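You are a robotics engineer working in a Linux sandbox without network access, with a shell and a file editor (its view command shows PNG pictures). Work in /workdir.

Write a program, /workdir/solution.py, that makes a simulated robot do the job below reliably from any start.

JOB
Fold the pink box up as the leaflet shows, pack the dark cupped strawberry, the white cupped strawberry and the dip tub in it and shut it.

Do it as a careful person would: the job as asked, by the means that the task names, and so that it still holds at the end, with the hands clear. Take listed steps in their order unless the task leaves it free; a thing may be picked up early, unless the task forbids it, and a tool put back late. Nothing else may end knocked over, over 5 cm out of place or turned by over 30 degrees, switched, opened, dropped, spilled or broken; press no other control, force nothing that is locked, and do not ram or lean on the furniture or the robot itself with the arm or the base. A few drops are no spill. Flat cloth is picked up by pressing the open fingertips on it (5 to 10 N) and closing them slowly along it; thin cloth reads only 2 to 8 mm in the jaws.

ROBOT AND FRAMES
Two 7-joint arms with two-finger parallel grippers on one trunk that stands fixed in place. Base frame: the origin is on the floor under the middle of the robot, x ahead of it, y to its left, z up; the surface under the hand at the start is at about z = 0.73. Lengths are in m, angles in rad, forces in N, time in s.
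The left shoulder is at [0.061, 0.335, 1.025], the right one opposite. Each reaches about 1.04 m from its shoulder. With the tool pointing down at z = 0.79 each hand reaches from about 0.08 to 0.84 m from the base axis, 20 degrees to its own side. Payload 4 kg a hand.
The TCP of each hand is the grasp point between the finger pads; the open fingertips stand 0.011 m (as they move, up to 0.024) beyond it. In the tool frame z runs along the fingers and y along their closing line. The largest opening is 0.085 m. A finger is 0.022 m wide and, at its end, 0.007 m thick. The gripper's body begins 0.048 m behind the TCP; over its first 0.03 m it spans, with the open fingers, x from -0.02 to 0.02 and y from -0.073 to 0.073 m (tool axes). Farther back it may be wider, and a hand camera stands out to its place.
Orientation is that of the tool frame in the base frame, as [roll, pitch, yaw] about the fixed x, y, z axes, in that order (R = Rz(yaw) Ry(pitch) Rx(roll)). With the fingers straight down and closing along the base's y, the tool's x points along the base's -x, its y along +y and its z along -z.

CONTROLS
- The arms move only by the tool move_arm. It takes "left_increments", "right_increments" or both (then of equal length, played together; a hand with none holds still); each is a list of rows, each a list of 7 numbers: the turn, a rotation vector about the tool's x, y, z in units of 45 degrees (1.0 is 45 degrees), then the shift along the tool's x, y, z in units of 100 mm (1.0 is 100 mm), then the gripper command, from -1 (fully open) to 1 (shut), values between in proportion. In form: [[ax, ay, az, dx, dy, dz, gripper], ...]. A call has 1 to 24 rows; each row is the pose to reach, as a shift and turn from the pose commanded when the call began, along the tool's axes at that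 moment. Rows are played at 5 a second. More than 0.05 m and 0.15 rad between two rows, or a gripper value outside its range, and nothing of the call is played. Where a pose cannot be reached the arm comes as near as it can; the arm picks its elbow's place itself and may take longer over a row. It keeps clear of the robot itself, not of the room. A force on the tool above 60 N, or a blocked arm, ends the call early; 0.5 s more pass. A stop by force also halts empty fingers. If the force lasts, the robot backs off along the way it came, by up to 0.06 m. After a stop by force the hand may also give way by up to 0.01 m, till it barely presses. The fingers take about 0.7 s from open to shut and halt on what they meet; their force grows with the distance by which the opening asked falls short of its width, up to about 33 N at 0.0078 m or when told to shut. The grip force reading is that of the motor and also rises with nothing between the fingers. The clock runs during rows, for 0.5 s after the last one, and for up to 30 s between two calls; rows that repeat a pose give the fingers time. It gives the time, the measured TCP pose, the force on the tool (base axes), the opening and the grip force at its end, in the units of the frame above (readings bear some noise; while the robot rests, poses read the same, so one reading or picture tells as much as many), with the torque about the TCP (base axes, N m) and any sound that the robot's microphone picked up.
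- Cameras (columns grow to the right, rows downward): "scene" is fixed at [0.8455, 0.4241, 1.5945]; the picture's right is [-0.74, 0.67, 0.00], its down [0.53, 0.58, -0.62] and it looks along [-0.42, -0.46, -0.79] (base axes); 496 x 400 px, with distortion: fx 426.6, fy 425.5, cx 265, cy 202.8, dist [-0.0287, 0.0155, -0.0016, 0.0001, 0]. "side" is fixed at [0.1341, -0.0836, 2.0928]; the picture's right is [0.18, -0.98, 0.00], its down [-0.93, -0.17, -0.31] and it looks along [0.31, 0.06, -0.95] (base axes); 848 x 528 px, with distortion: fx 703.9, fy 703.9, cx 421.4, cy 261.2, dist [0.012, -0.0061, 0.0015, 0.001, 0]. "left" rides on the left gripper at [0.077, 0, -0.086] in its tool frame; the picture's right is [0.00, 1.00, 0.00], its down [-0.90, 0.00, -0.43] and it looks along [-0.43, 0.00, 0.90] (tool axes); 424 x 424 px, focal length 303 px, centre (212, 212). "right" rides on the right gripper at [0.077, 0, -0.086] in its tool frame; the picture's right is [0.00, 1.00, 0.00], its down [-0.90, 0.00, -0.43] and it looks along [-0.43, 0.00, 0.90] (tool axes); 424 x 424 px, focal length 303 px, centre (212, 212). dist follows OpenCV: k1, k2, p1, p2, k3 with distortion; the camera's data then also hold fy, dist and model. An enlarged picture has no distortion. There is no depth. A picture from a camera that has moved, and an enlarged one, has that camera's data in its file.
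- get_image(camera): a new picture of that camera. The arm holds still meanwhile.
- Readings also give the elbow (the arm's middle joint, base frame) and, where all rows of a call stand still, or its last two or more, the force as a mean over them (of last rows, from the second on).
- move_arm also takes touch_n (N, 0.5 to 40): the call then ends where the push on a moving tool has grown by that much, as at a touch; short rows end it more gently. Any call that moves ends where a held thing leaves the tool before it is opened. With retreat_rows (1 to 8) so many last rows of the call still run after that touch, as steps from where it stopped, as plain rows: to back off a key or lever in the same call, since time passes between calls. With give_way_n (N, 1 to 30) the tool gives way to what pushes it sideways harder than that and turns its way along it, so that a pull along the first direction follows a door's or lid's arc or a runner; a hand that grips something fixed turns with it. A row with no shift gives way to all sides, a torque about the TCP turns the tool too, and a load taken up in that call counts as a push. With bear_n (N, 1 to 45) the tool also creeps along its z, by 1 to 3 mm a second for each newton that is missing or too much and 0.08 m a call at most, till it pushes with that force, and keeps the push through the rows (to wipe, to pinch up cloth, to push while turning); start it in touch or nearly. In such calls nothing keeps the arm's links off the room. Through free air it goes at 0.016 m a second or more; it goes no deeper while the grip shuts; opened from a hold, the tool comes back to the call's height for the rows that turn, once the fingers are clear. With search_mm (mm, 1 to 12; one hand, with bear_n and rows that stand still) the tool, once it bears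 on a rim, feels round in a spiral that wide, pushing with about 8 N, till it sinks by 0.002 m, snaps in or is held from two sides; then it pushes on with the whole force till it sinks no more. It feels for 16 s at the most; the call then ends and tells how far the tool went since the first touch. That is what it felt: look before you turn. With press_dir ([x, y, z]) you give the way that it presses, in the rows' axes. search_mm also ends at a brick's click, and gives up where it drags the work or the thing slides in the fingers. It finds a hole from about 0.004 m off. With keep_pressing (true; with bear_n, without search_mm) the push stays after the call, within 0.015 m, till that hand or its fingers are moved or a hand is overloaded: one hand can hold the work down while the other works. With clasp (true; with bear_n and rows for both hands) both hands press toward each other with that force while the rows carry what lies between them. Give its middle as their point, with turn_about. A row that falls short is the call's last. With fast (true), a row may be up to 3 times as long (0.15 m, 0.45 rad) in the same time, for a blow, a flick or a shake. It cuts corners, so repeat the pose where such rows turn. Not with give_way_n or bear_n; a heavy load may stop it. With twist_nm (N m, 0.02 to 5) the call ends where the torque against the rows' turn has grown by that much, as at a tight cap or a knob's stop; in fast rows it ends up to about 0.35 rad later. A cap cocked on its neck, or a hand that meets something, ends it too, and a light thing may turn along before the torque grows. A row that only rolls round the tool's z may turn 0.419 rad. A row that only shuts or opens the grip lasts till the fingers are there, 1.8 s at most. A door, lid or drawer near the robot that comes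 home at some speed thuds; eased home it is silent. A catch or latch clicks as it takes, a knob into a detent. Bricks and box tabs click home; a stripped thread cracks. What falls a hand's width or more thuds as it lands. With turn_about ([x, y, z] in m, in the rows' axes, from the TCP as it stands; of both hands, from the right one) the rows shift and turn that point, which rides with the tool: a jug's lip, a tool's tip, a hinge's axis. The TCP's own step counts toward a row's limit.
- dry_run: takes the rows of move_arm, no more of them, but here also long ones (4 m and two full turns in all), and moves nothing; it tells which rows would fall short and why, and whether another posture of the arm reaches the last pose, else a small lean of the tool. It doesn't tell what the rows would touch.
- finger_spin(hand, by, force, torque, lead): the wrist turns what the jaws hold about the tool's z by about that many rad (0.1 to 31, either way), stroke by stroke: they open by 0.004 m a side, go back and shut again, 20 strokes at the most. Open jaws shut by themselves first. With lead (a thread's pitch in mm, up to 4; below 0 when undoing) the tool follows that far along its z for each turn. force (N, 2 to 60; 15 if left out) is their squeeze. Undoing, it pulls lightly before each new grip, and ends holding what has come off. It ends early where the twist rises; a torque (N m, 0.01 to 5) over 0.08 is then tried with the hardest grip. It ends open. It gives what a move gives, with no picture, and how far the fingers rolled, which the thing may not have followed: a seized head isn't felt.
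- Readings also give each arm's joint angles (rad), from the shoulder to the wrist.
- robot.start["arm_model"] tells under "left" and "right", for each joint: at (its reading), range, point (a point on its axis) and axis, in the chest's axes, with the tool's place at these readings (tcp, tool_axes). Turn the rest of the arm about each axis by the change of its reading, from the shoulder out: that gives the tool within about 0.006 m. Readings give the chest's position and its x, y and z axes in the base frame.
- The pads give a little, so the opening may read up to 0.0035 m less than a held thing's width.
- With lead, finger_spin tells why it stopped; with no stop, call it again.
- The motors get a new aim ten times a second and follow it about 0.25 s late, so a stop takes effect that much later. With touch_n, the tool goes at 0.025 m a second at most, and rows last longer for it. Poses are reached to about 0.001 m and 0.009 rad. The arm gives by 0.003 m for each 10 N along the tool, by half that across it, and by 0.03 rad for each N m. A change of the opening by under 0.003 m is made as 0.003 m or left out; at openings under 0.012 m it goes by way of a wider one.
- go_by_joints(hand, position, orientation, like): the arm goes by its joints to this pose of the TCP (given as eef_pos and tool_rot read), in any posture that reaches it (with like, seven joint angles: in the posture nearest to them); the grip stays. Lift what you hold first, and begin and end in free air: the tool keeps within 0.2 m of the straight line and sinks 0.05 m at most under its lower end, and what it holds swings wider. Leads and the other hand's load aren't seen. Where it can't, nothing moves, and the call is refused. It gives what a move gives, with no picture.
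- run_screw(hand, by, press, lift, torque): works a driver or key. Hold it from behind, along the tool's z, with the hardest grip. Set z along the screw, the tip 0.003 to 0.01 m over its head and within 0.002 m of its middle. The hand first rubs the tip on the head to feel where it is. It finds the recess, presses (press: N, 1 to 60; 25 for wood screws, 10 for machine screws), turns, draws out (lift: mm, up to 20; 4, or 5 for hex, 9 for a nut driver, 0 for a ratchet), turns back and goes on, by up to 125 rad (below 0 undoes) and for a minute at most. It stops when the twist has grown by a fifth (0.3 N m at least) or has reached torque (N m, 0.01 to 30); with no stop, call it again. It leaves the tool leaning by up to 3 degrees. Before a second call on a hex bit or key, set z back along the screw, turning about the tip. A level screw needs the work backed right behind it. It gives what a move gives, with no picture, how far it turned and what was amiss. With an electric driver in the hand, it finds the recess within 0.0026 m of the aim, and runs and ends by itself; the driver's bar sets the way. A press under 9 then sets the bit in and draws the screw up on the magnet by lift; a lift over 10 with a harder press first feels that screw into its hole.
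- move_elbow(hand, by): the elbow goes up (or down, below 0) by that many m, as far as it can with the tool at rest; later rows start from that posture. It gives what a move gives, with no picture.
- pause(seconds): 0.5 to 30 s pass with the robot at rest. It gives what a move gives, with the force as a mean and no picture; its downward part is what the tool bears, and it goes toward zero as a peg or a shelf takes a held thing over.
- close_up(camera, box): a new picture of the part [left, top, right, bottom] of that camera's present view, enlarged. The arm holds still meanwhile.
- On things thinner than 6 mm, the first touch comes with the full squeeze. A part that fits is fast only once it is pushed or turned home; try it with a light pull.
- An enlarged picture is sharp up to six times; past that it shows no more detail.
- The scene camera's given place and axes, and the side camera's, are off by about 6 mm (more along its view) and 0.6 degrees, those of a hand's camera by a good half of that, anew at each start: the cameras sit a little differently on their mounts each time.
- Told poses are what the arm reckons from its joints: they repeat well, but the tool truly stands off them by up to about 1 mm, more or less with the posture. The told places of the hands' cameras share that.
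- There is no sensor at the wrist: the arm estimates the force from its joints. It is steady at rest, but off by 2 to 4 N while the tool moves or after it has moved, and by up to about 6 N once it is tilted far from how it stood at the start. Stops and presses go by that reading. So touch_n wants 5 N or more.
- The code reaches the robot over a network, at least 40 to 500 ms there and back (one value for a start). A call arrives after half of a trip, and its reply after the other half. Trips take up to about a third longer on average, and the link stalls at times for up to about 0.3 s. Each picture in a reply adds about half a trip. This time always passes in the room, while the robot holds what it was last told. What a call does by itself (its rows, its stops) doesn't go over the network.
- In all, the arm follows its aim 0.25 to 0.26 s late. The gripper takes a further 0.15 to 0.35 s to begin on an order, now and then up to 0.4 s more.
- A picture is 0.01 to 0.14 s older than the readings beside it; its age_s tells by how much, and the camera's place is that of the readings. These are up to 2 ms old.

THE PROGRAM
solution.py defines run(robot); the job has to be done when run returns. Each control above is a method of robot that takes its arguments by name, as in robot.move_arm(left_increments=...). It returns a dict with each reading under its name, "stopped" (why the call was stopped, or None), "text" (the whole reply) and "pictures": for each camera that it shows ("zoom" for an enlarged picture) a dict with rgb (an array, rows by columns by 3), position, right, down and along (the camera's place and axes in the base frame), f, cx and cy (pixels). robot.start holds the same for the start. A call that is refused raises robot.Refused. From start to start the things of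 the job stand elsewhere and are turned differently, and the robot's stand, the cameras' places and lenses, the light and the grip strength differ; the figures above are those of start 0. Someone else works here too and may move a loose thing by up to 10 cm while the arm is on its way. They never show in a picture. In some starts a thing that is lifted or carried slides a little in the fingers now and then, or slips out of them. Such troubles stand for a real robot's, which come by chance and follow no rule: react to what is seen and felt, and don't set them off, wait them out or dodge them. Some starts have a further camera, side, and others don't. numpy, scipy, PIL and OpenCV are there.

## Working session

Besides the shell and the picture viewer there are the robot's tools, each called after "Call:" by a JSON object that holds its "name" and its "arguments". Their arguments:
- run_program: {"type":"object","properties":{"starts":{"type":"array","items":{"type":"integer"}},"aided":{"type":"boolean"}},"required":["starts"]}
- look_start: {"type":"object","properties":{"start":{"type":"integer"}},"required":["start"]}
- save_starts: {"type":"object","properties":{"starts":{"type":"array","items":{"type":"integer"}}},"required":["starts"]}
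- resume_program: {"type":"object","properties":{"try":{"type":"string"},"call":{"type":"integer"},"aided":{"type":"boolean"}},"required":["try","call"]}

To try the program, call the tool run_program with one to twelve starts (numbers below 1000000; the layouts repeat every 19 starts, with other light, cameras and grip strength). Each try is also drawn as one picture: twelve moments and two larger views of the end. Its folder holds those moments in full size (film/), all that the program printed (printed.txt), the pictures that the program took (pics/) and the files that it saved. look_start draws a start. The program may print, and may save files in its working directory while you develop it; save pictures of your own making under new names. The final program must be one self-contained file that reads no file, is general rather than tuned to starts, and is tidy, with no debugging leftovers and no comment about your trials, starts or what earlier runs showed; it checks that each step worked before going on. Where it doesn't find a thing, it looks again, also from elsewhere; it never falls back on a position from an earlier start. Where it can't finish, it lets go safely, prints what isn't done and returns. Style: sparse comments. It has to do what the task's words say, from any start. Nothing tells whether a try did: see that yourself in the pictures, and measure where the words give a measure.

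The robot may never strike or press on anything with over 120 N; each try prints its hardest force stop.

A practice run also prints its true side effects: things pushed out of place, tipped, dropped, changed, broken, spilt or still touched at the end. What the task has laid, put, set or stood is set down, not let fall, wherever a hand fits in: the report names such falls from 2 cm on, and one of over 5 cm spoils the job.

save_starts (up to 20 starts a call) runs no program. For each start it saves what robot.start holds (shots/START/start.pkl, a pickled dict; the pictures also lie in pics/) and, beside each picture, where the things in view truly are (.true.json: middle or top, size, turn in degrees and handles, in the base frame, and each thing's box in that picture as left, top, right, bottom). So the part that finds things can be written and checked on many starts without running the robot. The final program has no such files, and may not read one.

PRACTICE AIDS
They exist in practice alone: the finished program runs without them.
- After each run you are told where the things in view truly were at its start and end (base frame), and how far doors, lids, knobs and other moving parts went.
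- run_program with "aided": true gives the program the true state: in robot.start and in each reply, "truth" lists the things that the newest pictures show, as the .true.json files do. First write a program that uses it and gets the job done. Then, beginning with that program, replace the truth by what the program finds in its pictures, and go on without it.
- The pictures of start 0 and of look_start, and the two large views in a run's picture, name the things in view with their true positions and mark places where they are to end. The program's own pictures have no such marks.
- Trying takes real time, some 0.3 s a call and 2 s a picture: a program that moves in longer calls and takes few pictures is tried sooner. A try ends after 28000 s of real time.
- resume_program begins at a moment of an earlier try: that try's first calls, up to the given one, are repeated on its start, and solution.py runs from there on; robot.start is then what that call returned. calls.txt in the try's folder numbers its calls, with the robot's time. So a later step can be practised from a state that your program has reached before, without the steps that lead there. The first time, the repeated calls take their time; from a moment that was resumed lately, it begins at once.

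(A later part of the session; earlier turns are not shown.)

```bash
cd /workdir; ls; ls dev; wc -l dev/*.py
```

```text
__pycache__
dev
pics
runs
shots
solution.py
start0
view
b.sh
core.py
dbg.py
ed.py
fold.py
item.py
items_data.py
job.py
lg.sh
lib0.py
mont.py
off.py
old
plan.py
see.py
sv.py
vis.py
x.py
x_full_aided.py
  193 dev/core.py
   66 dev/dbg.py
    2 dev/ed.py
  274 dev/fold.py
   72 dev/item.py
   16 dev/items_data.py
  257 dev/job.py
   87 dev/lib0.py
   13 dev/mont.py
   19 dev/off.py
   39 dev/plan.py
  166 dev/see.py
    9 dev/sv.py
   15 dev/vis.py
   13 dev/x.py
   66 dev/x_full_aided.py
 1307 total
```

```bash
cd /workdir; cat dev/core.py dev/job.py
```

```text
import re
from contextlib import suppress

import cv2
import numpy as np
from scipy.optimize import least_squares
from scipy.spatial.transform import Rotation

TABLE = 0.730
HANDS = ('left', 'right')
SHOULDER = {'left': np.array([0.061, 0.335, 1.025]), 'right': np.array([0.061, -0.335, 1.025])}
DOWN = np.diag([-1.0, 1.0, -1.0])


class Halt(Exception):
    """A move did not go as meant; the step can be tried again."""


class Stuck(Exception):
    """The job cannot go on."""


def vec(*a):
    return np.array(a, float)


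def turn(x=0.0, y=0.0, z=0.0):
    return Rotation.from_rotvec([x, y, z], degrees=True).as_matrix()


def sind(a):
    return np.sin(np.radians(a))


def cosd(a):
    return np.cos(np.radians(a))


def reach(w):
    """How far the fingertips stand beyond the TCP at opening w (mm)."""
    return np.sqrt(57.15 ** 2 - (w / 2 - 5.3) ** 2) - 32.9


def bearing(d):
    return np.degrees(np.arctan2(d[1], d[0]))


def heading(R, near):
    """Where the hand's camera stands about the upright, as the angle that lies nearest to near."""
    return (bearing((R[0, 0] - R[1, 1], R[1, 0] + R[0, 1])) - near + 180) % 360 - 180 + near


class Frame:
    """A place on the table; local coordinates are in mm, angles in degrees."""

    def __init__(self, x, y, yaw):
        self.x, self.y, self.yaw = x, y, yaw
        self.o, self.R = vec(x, y, TABLE), turn(z=yaw)

    def world(self, p):
        return self.o + np.asarray(p, float) @ self.R.T / 1000

    def local(self, p):
        return (np.asarray(p, float) - self.o) @ self.R * 1000

    def pose(self, tip, head, lean=(0, 0), w=0.0, off=(0, 0)):
        """Tool pose with its camera toward head and its body leaning along lean. The point
        that lies off from the middle of the fingertips (local axes, upright) comes to tip."""
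        tilt = self.R @ turn(-lean[1], lean[0])
        p = self.world(tip) - tilt @ vec(off[0], off[1], -reach(w)) / 1000
        return p, tilt @ turn(z=head - 180) @ DOWN, w


def apart(a, b):
    return np.linalg.norm(a.o - b.o) * 1000


def in_reach(h, pose):
    """The pose, leaned about its fingertips to or from the shoulder as far as the arm's reach asks."""
    p, R, w = pose
    tip = p + R[:, 2] * reach(w) / 1000
    for _ in range(25):
        arm = p - R[:, 2] * 0.31 - SHOULDER[h]
        if 0.275 < np.linalg.norm(arm) < 0.705:
            break
        R = turn(*vec(arm[1], -arm[0], 0) / np.hypot(*arm[:2]) * np.sign(np.linalg.norm(arm) - 0.5)) @ R
        p = tip - R[:, 2] * reach(w) / 1000
    return p, R, w


class Arms:
    def __init__(self, robot):
        self.robot, self.last, self.pressing = robot, robot.start, {}
        self.aim = {h: (*self.pose(h), self.opening(h)) for h in HANDS}

    def pose(self, h):
        return (np.array(self.last[h + '_eef_pos']),
                Rotation.from_euler('xyz', self.last[h + '_tool_rot']).as_matrix())

    def opening(self, h):
        return self.last[h + '_opening'] * 1000

    def force(self, h):
        return np.array(self.last[h + '_contact_force'])

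    def rows(self, h, way, step, spin):
        p, R, w = self.aim[h]
        out = []
        for p1, R1, w1 in way:
            rv = Rotation.from_matrix(R.T @ R1).as_rotvec()
            n = int(np.ceil(max(np.linalg.norm(p1 - p) * 1000 / step, np.linalg.norm(rv) / spin, 1) - 1e-6))
            out += [(p + (p1 - p) * t, R @ Rotation.from_rotvec(rv * t).as_matrix(), w + (w1 - w) * t)
                    for t in np.arange(1, n + 1) / n]
            p, R, w = p1, R1, w1
        return out

    def increments(self, h, way):
        p0, R0, _ = self.aim[h]
        return [np.r_[Rotation.from_matrix(R0.T @ R).as_rotvec(degrees=True) / 45, R0.T @ (p - p0) * 10,
                      np.clip(1 - 2 * w / 85, -1, 1)].tolist() for p, R, w in way]

    def move(self, step=30, spin=0.145, carrying=False, **args):
        """Takes each named hand through its list of poses. True if touch_n ended the move."""
        ways = {h: self.rows(h, args.pop(h), step, spin) for h in HANDS if h in args}
        done, n = 0, max(map(len, ways.values()))
        while done < n:
            part = {h: (way + way[-1:] * n)[done:min(done + 24, n)] for h, way in ways.items()}
            self.last = self.robot.move_arm(**{h + '_increments': self.increments(h, way) for h, way in part.items()}, **args)
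            self.note()
            why = self.last['stopped'] or ''.join(re.findall(r'out of reach.*', self.last['text'])[:1])
            if not why:
                self.aim.update({h: way[-1] for h, way in part.items()})
                done += 24
                continue
            row = int((re.findall(r'row (\d+)', why) or [1])[0])
            wanted = {**self.aim, **{h: way[min(row, len(way)) - 1] for h, way in part.items()}}
            touched = 'as much as was asked' in why
            # A stop makes the measured poses the commanded ones, which takes the press off a holding hand.
            eased = [h for h in self.pressing if h not in ways and self.force(h)[2] < 20]
            for h in HANDS:
                p, R = self.pose(h)
                if touched and h in ways:
                    line = wanted[h][0] - self.aim[h][0]
                    p, R = self.aim[h][0] + line * (line @ (p - self.aim[h][0])) / (line @ line + 1e-12), wanted[h][1]
                if h in ways or h in eased or h not in self.pressing:
                    self.aim[h] = p, R, wanted[h][2]
            if eased:
                self.move(step=10, **{h: [wanted[h]] * 2 for h in eased})
            if touched:
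                return True
            miss = max(np.linalg.norm(self.aim[h][0] - wanted[h][0]) for h in ways)
            if not ('left the tool' in why and not carrying or 'out of reach' in why and miss < 0.004):
                raise Halt(why)
            rest = {h: way[done + row:] for h, way in ways.items() if way[done + row:]}
            return bool(rest) and self.move(step, spin, carrying, **rest, **args)
        return False

    def wait(self, seconds):
        self.last = self.robot.pause(seconds=seconds)

    def note(self):
        pass

    def tip(self, h, frame):
        p, R = self.pose(h)
        return frame.local(p + R[:, 2] * reach(self.opening(h)) / 1000)

    def wrist(self, pose):
        return pose[0] - pose[1][:, 2] * 0.31

    def route(self, h, goal, height):
        """Poses that lead up to a height, across (turning the way the wrist allows) and down to goal."""
        p0, R0, w0 = self.aim[h]
        p1, R1, w1 = goal
        roll = np.degrees(self.last[h + '_joint angles'][6]) * (1 if h == 'right' else -1)
        h0 = heading(R0, bearing(self.wrist(self.aim[h]) - self.last[h + '_elbow']) + roll)
        h1 = heading(R1, bearing(self.wrist(goal) - SHOULDER[h]))
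        tilt0, tilt1 = (Rotation.from_matrix(R @ DOWN.T @ turn(z=180 - a)).as_rotvec() for R, a in ((R0, h0), (R1, h1)))
        a, b = (vec(p[0], p[1], max(p[2], TABLE + height / 1000)) for p in (p0, p1))
        n = int(max(abs(h1 - h0) / 8, np.linalg.norm(b - a) / 0.045, np.linalg.norm(tilt1 - tilt0) / 0.1)) + 1
        way = [(a, R0, w0)] if a[2] > p0[2] + 0.002 else []
        for t in np.arange(1, n + 1) / n:
            R = Rotation.from_rotvec(tilt0 + (tilt1 - tilt0) * t).as_matrix() @ turn(z=h0 + (h1 - h0) * t - 180) @ DOWN
            way.append((a + (b - a) * t, R, w1))
        return [in_reach(h, pose) for pose in way + [goal, goal]]

    def go(self, height=110, carrying=False, **goals):
        self.move(step=48, carrying=carrying, **{h: self.route(h, goal, height) for h, goal in goals.items()})

    def lower(self, h, pose, **args):
        """Goes to a pose where nothing should be in the way, feeling for it."""
        if self.move(touch_n=14, **{h: [pose]}, **args):
            raise Halt('something is in the way')


ROOM = Frame(0, 0, 0)
OTHER = {'left': 'right', 'right': 'left'}
# Places to look from: u, v, heading of the camera, height.
BEHIND, BEFORE, OVER_LID, OVER_BOX = (0, 130, 450, 210), (0, -110, 270, 210), (0, 290, 450, 210), (0, -30, 270, 210)
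SURVEY = ((500, -330, 270, 310), (570, -270, 340, 290), (400, -330, 250, 290), (620, -290, 290, 270), (440, -120, 310, 300))
# Name, finder, width, height of the fingertips on it, place in the box.
THINGS = (('the dark strawberry', find_berries, 41.6, 10, (50, 14)),
          ('the white strawberry', find_berries, 41.6, 10, (-50, 14)),
          ('the dip tub', find_tubs, 48, 14, (0, -12)))


class Job:
    def __init__(self, robot):
        self.robot, self.arms = robot, Arms(robot)
        self.box, self.room, self.angles, self.held_at = None, None, {}, None
        self.mounts = {h: np.zeros(6) for h in HANDS}

    def tries(self, what, count=4):
        yield from range(count)
        raise Stuck(what)

    def attempt(self, move, *args):
        """Runs a move; if it is halted, opens the fingers a little and draws the working hands up."""
        arms = self.arms
        try:
            return move(*args) or False
        except Halt as why:
            print('Halted:', why)
            free = [h for h in HANDS if h not in arms.pressing]
            for h in free:
                p, R, _ = arms.aim[h]
                w = min(85, arms.opening(h) + 12 * (arms.last[h + '_gripper_force'] > 3))
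                with suppress(Halt):
                    arms.move(**{h: [(p, R, w)]})
                    arms.move(step=10, **{h: [in_reach(h, (p + (0, 0, 0.03), R, w))]})
            return None

    def view(self, h, frame, spot):
        u, v, head, z = spot
        self.arms.go(min(z + 40, 230), **{h: frame.pose((u, v, z), head, w=85)})
        return View(self.robot.get_image(camera=h)['pictures'][h], self.mounts[h])

    def park(self, h):
        self.arms.go(260, **{h: ROOM.pose((420, 420, 290), 420, w=85) if h == 'left' else ROOM.pose((420, -300, 280), 300, w=85)})

    def find_blank(self):
        """Finds the flat blank, and with it how each hand's camera sits on its mount."""
        views = seen = [View(picture) for picture in self.robot.start['pictures'].values()]
        spots = {'left': ((0, -80, 270, 160), (0, 230, 270, 200), (0, 230, 450, 140)),
                 'right': ((0, 90, 430, 160), (0, -100, 430, 200), (0, -110, 270, 140))}
        self.box = search(views, Frame(0.48, 0.03, 0), {}, 220, range(-48, 49, 8))
        self.park('right')
        for h in HANDS:
            for _ in self.tries('the blank is not found'):
                self.mounts[h][:] = 0
                views = [self.view(h, self.box, spot) for spot in spots[h]]
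                rough = search(views, self.box, {}, 112, range(-24, 25, 8))
                self.box, _, share = fit(views, rough, {}, mounts=[self.mounts[h]], spans=(16, 8, 4, 3))
                self.report('cal', share)
                if share > 0.5:
                    seen = seen + views
                    break
                views = [views[-1], View(self.robot.get_image(camera='scene')['pictures']['scene'])]
                self.box = search(views, Frame(0.48, 0.03, 0), {}, 220, range(-48, 49, 8))
            if h == 'left':
                self.arms.go(200, left=self.box.pose((0, 330, 210), 450, w=85))
        self.room = room_map(seen, self.box)

    def make_room(self):
        for _ in range(5):
            goal = best_place(self.room, self.box)
            if not goal:
                return
            let_go(self.arms)
            if self.attempt(slide, self.arms, self.box, goal) is not None:
                self.box = goal
            self.look('left', BEHIND)

    def look(self, h, spot, expect={}):
        """Finds the box anew, and measures the creases that are expected to have new angles."""
        for n in self.tries('the box is not found again'):
            view = self.view(h, self.box, spot + vec(0, 0, 0, 25 * n))
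            expected = {**self.angles, **expect}
            fits = [measure(view, place, expected, expect)
                    for place in (self.box, search([view], self.box, expected, 112, range(-24, 25, 8)))]
            box, angles, share = max(fits, key=lambda found: found[2])
            moved = apart(box, self.box)
            if share > 0.3:
                self.box, self.angles = box, angles
            self.report('look', share, expect)
            if share > 0.45 and moved < 25 or share > 0.3 and moved < 4:
                return view

    def steady(self, h, at, lean, spot, expect={}):
        """Has h hold the card down at a place, which the other hand checks from spot."""
        for _ in self.tries('the box cannot be held down'):
            if h not in self.arms.pressing or np.linalg.norm(self.box.local(self.held_at)[:2] - at) > 8:
                let_go(self.arms)
                self.look(OTHER[h], spot, expect)
                if self.attempt(hold, self.arms, self.box, h, at, 90 if h == 'left' else 270, lean) is None:
                    let_go(self.arms)
                    continue
                self.held_at = self.box.world((*at, 0))
                self.report('hold', self.box.R.T @ self.arms.force(h))
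            self.look(OTHER[h], spot, expect)
            if np.linalg.norm(self.box.local(self.held_at)[:2] - at) <= 8:
                return

    def crease(self, name, rests, held, hinge, out, length, head, bend, push):
        """Bends a flat panel so far that it springs back to the first of the angles in rests."""
        self.steady('right', *held)
        for n in self.tries(f'the {name} does not stay up'):
            flat = self.angles.get(name, 0) < 18
            self.attempt(raise_panel, self.arms, self.box, 'left', hinge, out, length, head, bend, flat * (push + n))
            self.steady('right', *held, rests)
            if self.angles[name] > rests[name] - (2 if 'side' in name else 10):
                return

    def raise_sides(self):
        for su, side in SIDES.items():
            rests = {side + ' side': 90, side + ' back ear': -35, side + ' front ear': -35}
            self.crease(side + ' side', rests, ((su * 15, -40), (0, -25), BEHIND), (su * 91.5, 35), (su, 0), 49.3, 90, 171, 12.5)

    def turn_ears(self):
        for h, sv, end, held in (('left', 1, 'back', ((0, -40), (0, -25), BEHIND)), ('right', -1, 'front', ((0, 32), (0, 25), BEFORE))):
            self.steady(OTHER[h], *held)
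            for su in (sv, -sv):
                side, ear = SIDES[su] + ' side', f'{SIDES[su]} {end} ear'
                for _ in self.tries(f'the {ear} does not stay in'):
                    self.attempt(turn_ear, self.arms, self.box, h, su, sv, 180 - sv * 90, -75)
                    self.steady(OTHER[h], *held, {side: 84, ear: 90})
                    if self.angles[ear] > 60:
                        break
        for su in (1, -1):
            side = SIDES[su] + ' side'
            for n in self.tries(f'the {side} does not stand upright'):
                self.attempt(nudge_side, self.arms, self.box, 'right', su, 2 * n)
                self.steady('left', *held, {side: 91})
                if self.angles[side] > 87 - n:
                    break

    def lock_front(self):
        held = ('left', (0, 32), (0, 25), BEFORE)
        for n in self.tries('the front wall does not stay up'):
            self.attempt(raise_front, self.arms, self.box, 'right', 7.5 + n)
            self.steady(*held, {'front': 45})
            if self.angles['front'] > 35:
                break
        for _ in self.tries('the front wall does not lock', 3):
            self.attempt(roll_front, self.arms, self.box, 'right')
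            home = self.attempt(press_rim, self.arms, self.box, 'right') or self.attempt(press_rim, self.arms, self.box, 'right')
            self.angles.update(rim=90 * home, inner=89 * home)
            self.steady(*held, {'front': 89})
            if home and self.angles['front'] > 80:
                break

    def crease_lid(self):
        for su, side in SIDES.items():
            wing = side + ' wing'
            self.crease(wing, {wing: 48}, ((15, 160), (0, -22), OVER_LID), (su * 87, 225), (su, 0), 41.5, 90, 102, 14)
        self.crease('flap', {'flap': 88}, ((-25, 190), (-10, -22), (10, 285, 270, 210)), (40, 269), (0, 1), 40, 360, 158, 13)

    def open_lid(self):
        held = ('right', (0, -35), (0, -25))
        self.steady(*held, (0, 200, 450, 210))
        for _ in self.tries('the lid does not stay up', 3):
            if self.angles.get('back', 0) < 6:
                self.attempt(lift_lid, self.arms, self.box, 'left')
            self.attempt(raise_lid, self.arms, self.box, 'left')
            self.steady(*held, (0, 300, 450, 270), {'back': 45, 'lid': 16})
            if self.angles['back'] > 33:
                break
        let_go(self.arms)
        self.park('left')

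    def inside(self, thing, margin=0):
        return (abs(self.box.local(thing.o)[:2]) < vec(95, 80) - margin).all()

    def contents(self):
        view = self.look('right', OVER_BOX)
        found = {find_berries: find_berries(view, self.box, 76, 0.55), find_tubs: find_tubs(view, self.box, 76)}
        return {finder: [t for t in things if self.inside(t, 20)] for finder, things in found.items()}

    def hover(self, finder, count):
        """Brings the open hand over the first of count things, looking again till it lies where it was seen."""
        for n, spot in enumerate(SURVEY):
            found = [t for t in finder(self.view('right', ROOM, spot), Frame(spot[0] / 1000, spot[1] / 1000 + 0.06, 0), 230) if not self.inside(t)]
            for _ in range(3 * (len(found) >= count or n > 2)):
                if not found:
                    break
                thing = found[0]
                middle = bearing(thing.o - SHOULDER['right']) - 55
                yaw = middle + (0, 40, -40)[n % 3] if finder is find_tubs else (thing.yaw - middle + 90) % 180 - 90 + middle
                thing = Frame(thing.x, thing.y, yaw)
                found = sorted(finder(self.view('right', thing, (-25, 0, 0, 90)), thing, 45), key=lambda t: apart(t, thing))
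                self.report('item', found, thing)
                if found and apart(found[0], thing) < 10:
                    twist = 0 if finder is find_tubs else (found[0].yaw - thing.yaw + 90) % 180 - 90
                    return Frame(found[0].x, found[0].y, thing.yaw + twist)

    def free_place(self, wanted, taken):
        """The place in the box nearest to the wanted one where thing and fingers have room."""
        places = np.mgrid[-56:57:2, -24:27:2].reshape(2, -1).T
        room = np.min([np.ones(len(places))] + [np.hypot(*((places - self.box.local(t.o)[:2]) / (53, 65)).T) for t in taken], 0)
        return Frame(*self.box.world((*places[np.argmax(room - np.hypot(*(places - wanted).T) / 1000)], 0))[:2], self.box.yaw)

    def pack(self):
        contents = self.contents()
        for i, (name, finder, width, z, wanted) in enumerate(THINGS):
            packed, left = (sum(t[1] is finder for t in part) for part in (THINGS[:i], THINGS[i:]))
            for _ in self.tries(name + ' is not in the box'):
                thing = self.hover(finder, left)
                if thing:
                    self.attempt(carry, self.arms, thing, self.free_place(wanted, sum(contents.values(), [])), width, z)
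                contents = self.contents()
                self.report('packed', [self.box.local(t.o)[:2] for t in sum(contents.values(), [])])
                if len(contents[finder]) > packed:
                    break

    def shut(self):
        arms, spot = self.arms, (0, -90, 270, 210)
        for _ in self.tries('the wings are not tucked in', 3):
            arms.go(250, right=self.box.pose((-130, -60, 250), 340))
            self.attempt(tuck_wings, arms, self.box, self.angles['back'], self.angles['lid'])
            arms.go(250, left=self.box.pose((130, 200, 250), 380))
            self.angles.update({'left wing': 89, 'right wing': 89})
            self.look('right', spot, {'back': 90, 'lid': 60})
            if self.angles['back'] + self.angles['lid'] > 140:
                break
            arms.go(250, right=self.box.pose((-130, -160, 250), 340))
            self.look('left', (0, 300, 450, 270), {'back': 55, 'lid': 20, 'left wing': 55, 'right wing': 55})
        for _ in self.tries('the lid is not shut', 3):
            self.attempt(shut_lid, arms, self.box)
            self.look('left', (0, 170, 450, 170), {'lid': 90, 'left wing': 89, 'right wing': 89})
            if self.angles['lid'] > 86 and min(self.angles['left wing'], self.angles['right wing']) > 45:
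                break

    def report(self, *args):
        pass


def run(robot):
    job = Job(robot)
    steps = [('find the blank', job.find_blank), ('make room', job.make_room), ('raise the sides', job.raise_sides), ('turn the ears in', job.turn_ears),
             ('lock the front wall', job.lock_front), ('crease wings and flap', job.crease_lid), ('raise the lid', job.open_lid),
             ('pack the box', job.pack), ('shut the box', job.shut)]
    try:
        while steps:
            steps[0][1]()
            steps.pop(0)
    except (Stuck, Halt, robot.Refused) as why:
        print(f'Stopped: {why}. Not done: {", ".join(name for name, _ in steps)}.')
    job.attempt(let_go, job.arms)
    for h in HANDS:
        job.attempt(job.park, h)
```

```bash
cd /workdir; cat dev/fold.py
```

```text
def hold(arms, box, h, at, head, lean):
    """Presses the shut fingertips on the card with about 40 N and no sideways push."""
    tip = vec(*at, 3 + 9 * sind(np.hypot(*lean)))

    def pose(shift):
        return box.pose(tip + shift, head, lean)

    arms.go(**{h: pose((0, 0, 58))})
    arms.lower(h, pose((0, 0, 4)))
    arms.pressing[h] = pose((0, 0, 0))
    back = box.local(SHOULDER[h])[:2] - at
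    shift = vec(*back / np.linalg.norm(back) * 3, -15)
    for _ in range(2):
        arms.move(step=6, **{h: [pose(shift)] * 3})
        force = box.R.T @ arms.force(h)
        if force[2] < 8:
            raise Halt('nothing under the holding hand')
        shift[:2] += np.clip(force[:2] * 0.5, -4, 4)
        shift *= min(40 / force[2], 37 / np.linalg.norm(shift))
    arms.move(step=6, **{h: [pose(shift)] * 2})


def let_go(arms):
    for h in list(arms.pressing):
        p, R, w = arms.pressing.pop(h)
        arms.move(step=8, **{h: [(p, R, w), (p, R, w), (p + (0, 0, 0.012), R, w)]})


def slide(arms, box, goal):
    """Both hands press lightly on the card and take it along to goal."""
    def at(t, z):
        frame = Frame(*(box.o + (goal.o - box.o) * t)[:2], box.yaw + (goal.yaw - box.yaw) * t)
        return {'left': in_reach('left', frame.pose((15, 190, z), 90, (0, 12))),
                'right': in_reach('right', frame.pose((0, -15, z), 270, (0, -12)))}

    def move(poses, step):
        arms.move(step=step, **{h: [p[h] for p in poses] for h in HANDS})
        print('   slide', *[x for h in HANDS for x in (box.R.T @ arms.force(h), arms.tip(h, box))])

    arms.go(**at(0, 58))
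    move([at(0, 12), at(0, 4), at(0, -1), at(0, -1)], 12)
    move([at(t, -1) for t in np.linspace(0, 1, 16)], 8)
    move([at(1, 4), at(1, 12), at(1, 58)], 15)


def raise_panel(arms, box, h, hinge, out, length, head, angle, push):
    """Lifts a flat panel by friction on its edge (with push), takes it anew from below and bends it to angle."""
    hinge, out, low, depth = vec(*hinge), vec(*out), -1.3, 11

    def pad(r, z, w=45.0):
        return box.pose((*(hinge + out * r), z), head, out * 4.5, w, out * w / 2)

    arms.go(**{h: pad(length + 5, 58, 75)})
    if push:
        arms.lower(h, pad(length + 5, 8, 75))
        arms.move(step=4, **{h: [pad(length + 4, low + 0.6, 75), pad(length + 1, low, 75)] + [pad(length - 4, low, 75)] * 2})
        edge = (arms.tip(h, box)[:2] - hinge) @ out + 37.5
        print('   edge', round(edge, 1), box.R.T @ arms.force(h), arms.tip(h, box))
        way = [pad(edge - push / 2, low, 75), pad(edge - push, low, 75)]
        for a in range(0, 56, 6):
            r = edge - push * np.interp(a, (20, 50), (1, 0.5))
            way.append(pad(r * cosd(a), low + r * sind(a), 75))
        arms.move(**{h: way})
        print('   lifted', box.R.T @ arms.force(h), arms.tip(h, box))
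        arms.move(step=12, **{h: [pad(length * cosd(30) + 2, length * sind(50), 70), pad(length + 3, length * sind(35), 55)]})
    way = [pad(length + 3, 2, 55), pad(length, 2, 55)]
    for a in range(26, 91, 8):
        overlap, w = np.interp(a, (26, 66), (20, depth)), np.interp(a, (55, 90), (55, 45))
        way.append(pad(length * cosd(a) + 1.5 * sind(a), max(2, length * sind(a) + 1.5 - overlap), w))
    r = length - depth
    over = [pad(r * cosd(a) + 1.5 * sind(a), r * sind(a) + 1.5 - 1.5 * cosd(a))
            for a in np.linspace(90, angle, int(angle - 70) // 11)[1:]]
    arms.move(step=12, **{h: way + over})
    if angle > 160:
        # The ears meet the base and resist, so the arm gives; this makes up for it.
        for _ in range(2):
            print('   miss', box.R.T @ arms.force(h), arms.tip(h, box))
            miss = np.clip(pad(-39, 15)[0] - arms.pose(h)[0], -0.006, 0.006)
            arms.move(step=4, **{h: [(arms.aim[h][0] + miss, *over[-1][1:])] * 2})
    arms.wait(4 if angle > 120 else 0.5)
    print('   bent', box.R.T @ arms.force(h), arms.tip(h, box))
    arms.move(**{h: over[-2::-2] + [pad(10, r + 2), pad(14, length + 12)]})


def turn_ear(arms, box, h, su, sv, head, start):
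    """Sweeps the shut fingers round an ear's upright hinge."""
    def at(a, z=10):
        along, normal = vec(-su * sind(a), sv * cosd(a)), vec(su * cosd(a), sv * sind(a))
        half = 7 * abs(normal[0]) + 11 * abs(normal[1])
        tip = vec(su * 92.5, sv * 73.2) + along * 40 + normal * (half + 1.5)
        return in_reach(h, box.pose((*tip, z), head, normal * np.interp(a, (70, 110), (0, 12))))

    arms.go(**{h: at(start, 60)})
    arms.lower(h, at(start))
    arms.move(step=16, **{h: [at(a) for a in np.linspace(start + 20, 158, 18)]})
    arms.wait(3)
    arms.move(step=16, **{h: [at(a) for a in np.linspace(158, 75, 5)[1:]] + [at(75, 62)]})


def nudge_side(arms, box, h, su, deep):
    def at(u, z):
        return in_reach(h, box.pose((su * u, -50, z), 270))

    arms.go(70, **{h: at(116, 60)})
    arms.move(step=10, **{h: [at(116, 34), at(101, 34)] + [at(96 - deep, 34)] * 3 + [at(110, 36), at(112, 62)]})


def raise_front(arms, box, h, push):
    """Lifts the front panel by friction on its far edge, in three strokes as its creases give."""
    out, length, low = vec(0, -1), 103.5, -1.3

    def pad(r, z, tilt, w=82.0):
        return box.pose((0, -76.5 - r, z + 7 * sind(tilt) - 0.6), 360, out * tilt, w, out * w / 2)

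    def arc(top, overlap, tilt):
        way = [pad(edge + 4, low + 0.6, tilt), pad(edge + 1, low, tilt), pad(edge - push, low, tilt)]
        for a in np.r_[0:15:2, 15:top + 1:4]:
            r = edge - push * np.interp(a, (40, 85), (1, 0))
            way.append(pad(r * cosd(a), low + max(0, r * sind(a) - overlap), tilt, np.interp(a, (50, 85), (82, 45))))
        return way

    arms.go(**{h: pad(length + 4, 50, 3.5)})
    arms.lower(h, pad(length + 4, 6, 3.5))
    arms.move(step=5, **{h: [pad(length + 3, low + 0.6, 3.5), pad(length + 1, low, 3.5)] + [pad(length - 5, low, 3.5)] * 2})
    edge = -76.5 - arms.tip(h, box)[1] + 41
    print('   edge', round(edge, 1), box.R.T @ arms.force(h), arms.tip(h, box))
    arms.move(step=8, **{h: arc(35, 0, 3.5)[2:] + [pad(edge + 4, 45, 6), pad(edge + 4, 12, 6)]})
    arms.move(step=8, **{h: arc(47, 1, 6)})
    arms.move(step=16, **{h: [pad(edge * cosd(35) + 6, 66, 8), pad(edge + 4, 35, 8), pad(edge + 4, 10, 8)]})
    arms.move(step=10, **{h: arc(91, 10, 8)})
    arms.wait(2)
    arms.move(step=16, **{h: [pad(r, z, 8, 45) for r, z in ((30, 92), (60, 88), (90, 88))]})


def roll_front(arms, box, h):
    """Pushes the front panel up and over the ears, and pinches its two walls together."""
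    def inner(v, z, w=0.0):
        return box.pose((0, v, z), 360, w=w, off=(0, w / 2))

    def outer(w, z=3.5):
        return box.pose((0, -78, z), 360, w=w, off=(0, -w / 2))

    arms.go(**{h: inner(-179, 90)})
    way = [inner(-179, 52)] + [inner(-85 - 103.5 * cosd(a), max(52, 103.5 * sind(a) - 19)) for a in range(35, 91, 5)]
    way += [inner(-85 + 45 * sind(a), 56 + 29 * cosd(a)) for a in range(10, 91, 10)]
    arms.move(step=16, **{h: way})
    arms.move(step=3, **{h: [inner(-40, 56, 48)]})
    arms.move(step=4, **{h: [inner(-41, 42, 48), inner(-43, 32, 44), inner(-45, 24, 40), inner(-47, 13, 38), inner(-48, 3.5, 36)]})
    print('   down', box.R.T @ arms.force(h), arms.tip(h, box))
    arms.move(step=1.5, **{h: [outer(28), outer(18), outer(8)]})
    for w in (0, 8, 20):
        arms.move(**{h: [(*outer(9)[:2], w)]})
        print('   pinch', box.R.T @ arms.force(h), arms.tip(h, box), round(arms.opening(h), 1))
    arms.move(step=10, **{h: [(*outer(9, 70)[:2], 20)]})


def press_rim(arms, box, h):
    """Presses the tabs into their slots. True if they click, or if the rim stands as low as they let it."""
    arms.go(70, **{h: box.pose((0, -72, 62), 360)})
    arms.move(step=4, **{h: [box.pose((0, -72, 38), 360)]})
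    home = 'click' in arms.last['text'] or 48 < arms.tip(h, box)[2] < 52
    print('   rim', box.R.T @ arms.force(h), arms.tip(h, box))
    arms.move(step=8, **{h: [box.pose((0, -72, 70), 360)]})
    return home


def on_lid(wall, lid, s, d=0.0):
    """(v, z) of the point s along the lid from its crease and d below its middle plane."""
    slope = wall + lid
    return vec(76.5 + 49.3 * cosd(wall) + s * cosd(slope) - d * sind(slope),
               1.5 + 49.3 * sind(wall) + s * sind(slope) + d * cosd(slope))


def lift_lid(arms, box, h):
    """Takes the lid by its flap and bends it up far enough for the fingers to get under it."""
    def grip(a, w, above=12):
        lean = a + 11
        return box.pose((0, *on_lid(a, 0, 143.2) + above * vec(-sind(lean), cosd(lean))), 360, (0, -lean), w)

    arms.go(**{h: grip(0, 40, 50)})
    arms.move(step=10, **{h: [grip(0, 40)] * 2})
    arms.move(step=4, **{h: [grip(0, 0)] * 3})
    arms.move(step=12, **{h: [grip(a, 0) for a in range(3, 43, 3)]})
    arms.wait(2)
    arms.move(step=12, **{h: [grip(a, 0) for a in range(38, 21, -4)]})
    arms.move(**{h: [grip(22, 30)]})
    arms.move(step=15, **{h: [grip(22, 30, 60)]})


def raise_lid(arms, box, h):
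    """Pushes the lid up from behind till the back wall stands and the lid's own crease has given."""
    def behind(wall, lid, lean):
        m = min(lean, 90 - wall - lid)
        v, z = on_lid(wall, lid, 143.2, -1.5) - 22 * vec(sind(m), cosd(m))
        return box.pose((0, v, max(z, 4 + 22 * sind(lean))), 90, (0, lean), off=(0, -11))

    arms.go(150, **{h: box.pose((0, 285, 20), 90, (0, 35), off=(0, -11))})
    arms.move(step=14, **{h: [behind(a, 8, np.interp(a, (10, 50, 90), (35, 20, 10))) for a in range(2, 91, 4)]})
    arms.move(step=12, **{h: [behind(90, a, 10) for a in range(12, 37, 4)]})
    arms.wait(4)
    way = [behind(90 - a, 36 - a / 2, 10) for a in range(8, 49, 8)]
    arms.move(step=20, **{h: way + [box.pose((0, 250, 200), 90, (0, 10))] * 2})


def carry(arms, source, goal, width, z):
    """Takes a thing at height z and sets it down at goal, or back where it stood if goal is taken."""
    def at(frame, height, w=width - 6):
        return (*in_reach('right', frame.pose((0, 0, height), 0, w=width))[:2], w)

    arms.move(right=[at(source, 60, width + 16)] * 2)
    arms.lower('right', at(source, z, width + 16))
    arms.move(right=[at(source, z)])
    if abs(arms.opening('right') - width) > 4:
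        raise Halt('the grip does not fit')
    for frame in (goal, source):
        arms.go(z + 66, carrying=True, right=at(frame, z + 60))
        if not arms.move(touch_n=12, carrying=True, right=[at(frame, z + 15)]) or arms.tip('right', frame)[2] < z + 25:
            break
    arms.move(touch_n=6, carrying=True, right=[at(frame, z - 2)])
    print('   set', arms.tip('right', frame), arms.opening('right'), arms.force('right'))
    p, R, _ = arms.aim['right']
    arms.move(right=[(p, R, width + 12)])
    arms.move(step=15, right=[(p + (0, 0, 0.07), R, width + 12)])


def tuck_wings(arms, box, wall, lid):
    """Each hand folds a wing in with its front finger and pushes the lid on with its rear one."""
    def at(wall, lid, u, w, ahead=0.0, deepest=24.0):
        poses = {}
        for h, su in (('left', 1), ('right', -1)):
            lean = (su * 14, su * 4)
            across = vec(-su * sind(20), cosd(20), 0)
            rear = turn(-lean[1], lean[0]) @ across * w
            d = min(deepest, rear[1] * sind(wall + lid) - rear[2] * cosd(wall + lid) - 1.5)
            v, z = on_lid(wall, lid, 102, d)
            corner = -across[:2] * w / 2 - vec(su * cosd(20), sind(20)) * 11
            poses[h] = box.pose((su * u, v - ahead, z), 360 + su * 20, lean, w, corner)
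            if u > 95:
                poses[h] = in_reach(h, poses[h])
        return poses

    def move(poses, step):
        arms.move(step=step, **{h: [p[h] for p in poses] for h in HANDS})
        print('   tuck', *[x for h in HANDS for x in (box.R.T @ arms.force(h), arms.tip(h, box))])

    arms.go(250, **at(wall, lid, 128, 80, 0, 18))
    move([at(wall, lid, 82, 80, 0, 18)] * 2, 5)
    move([at(a, np.interp(a, (45, 60, 80), (16, 20, 30)), 82, np.interp(a, (45, 60, 75), (70, 46, 31)))
          for a in range(50, 81, 5) if a > wall], 12)
    move([at(83, 34, 82, 31, 1), at(86, 38, 82, 31, 3), at(88, 42, 82, 31, 4), at(90, 46, 83, 31, 6)], 6)
    move([at(90, 51, 85, 31, 8), at(90, 56, 87, 31, 9)] + [at(90, 60, 91, 31, 9)] * 2, 6)
    move([at(90, 54, 100, 44, 9, 12), at(90, 54, 130, 44, 9, 12)], 6)


def shut_lid(arms, box):
    """The left hand lowers the lid while the right keeps the flap behind the front wall."""
    def top(lid, deep=0.0):
        return box.pose((0, *on_lid(90, lid, 105, deep - 1.5 - 22 * max(0, sind(lid - 70)))), 90, (0, 20), off=(0, -11))

    def front(v):
        return box.pose((0, v, 58), 270, (0, -30), off=(0, 11))

    arms.go(190, left=top(50), right=front(-105))
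    arms.move(step=5, left=[top(a) for a in (55, 60, 64, 68, 68)])
    arms.move(step=5, right=[front(-75), front(-61), front(-61)])
    arms.move(step=5, left=[top(a) for a in (72, 75, 78, 78)])
    arms.move(step=8, right=[front(-100)])
    arms.move(step=5, left=[top(a) for a in (82, 86, 90, 90)])
    arms.move(step=3, left=[top(90, 3)] * 3)
    print('   shut', box.R.T @ arms.force('left'), arms.tip('left', box))
    arms.move(step=4, left=[top(90, -6), top(90, -12)])
    arms.move(step=15, left=[top(90, -100)])
```

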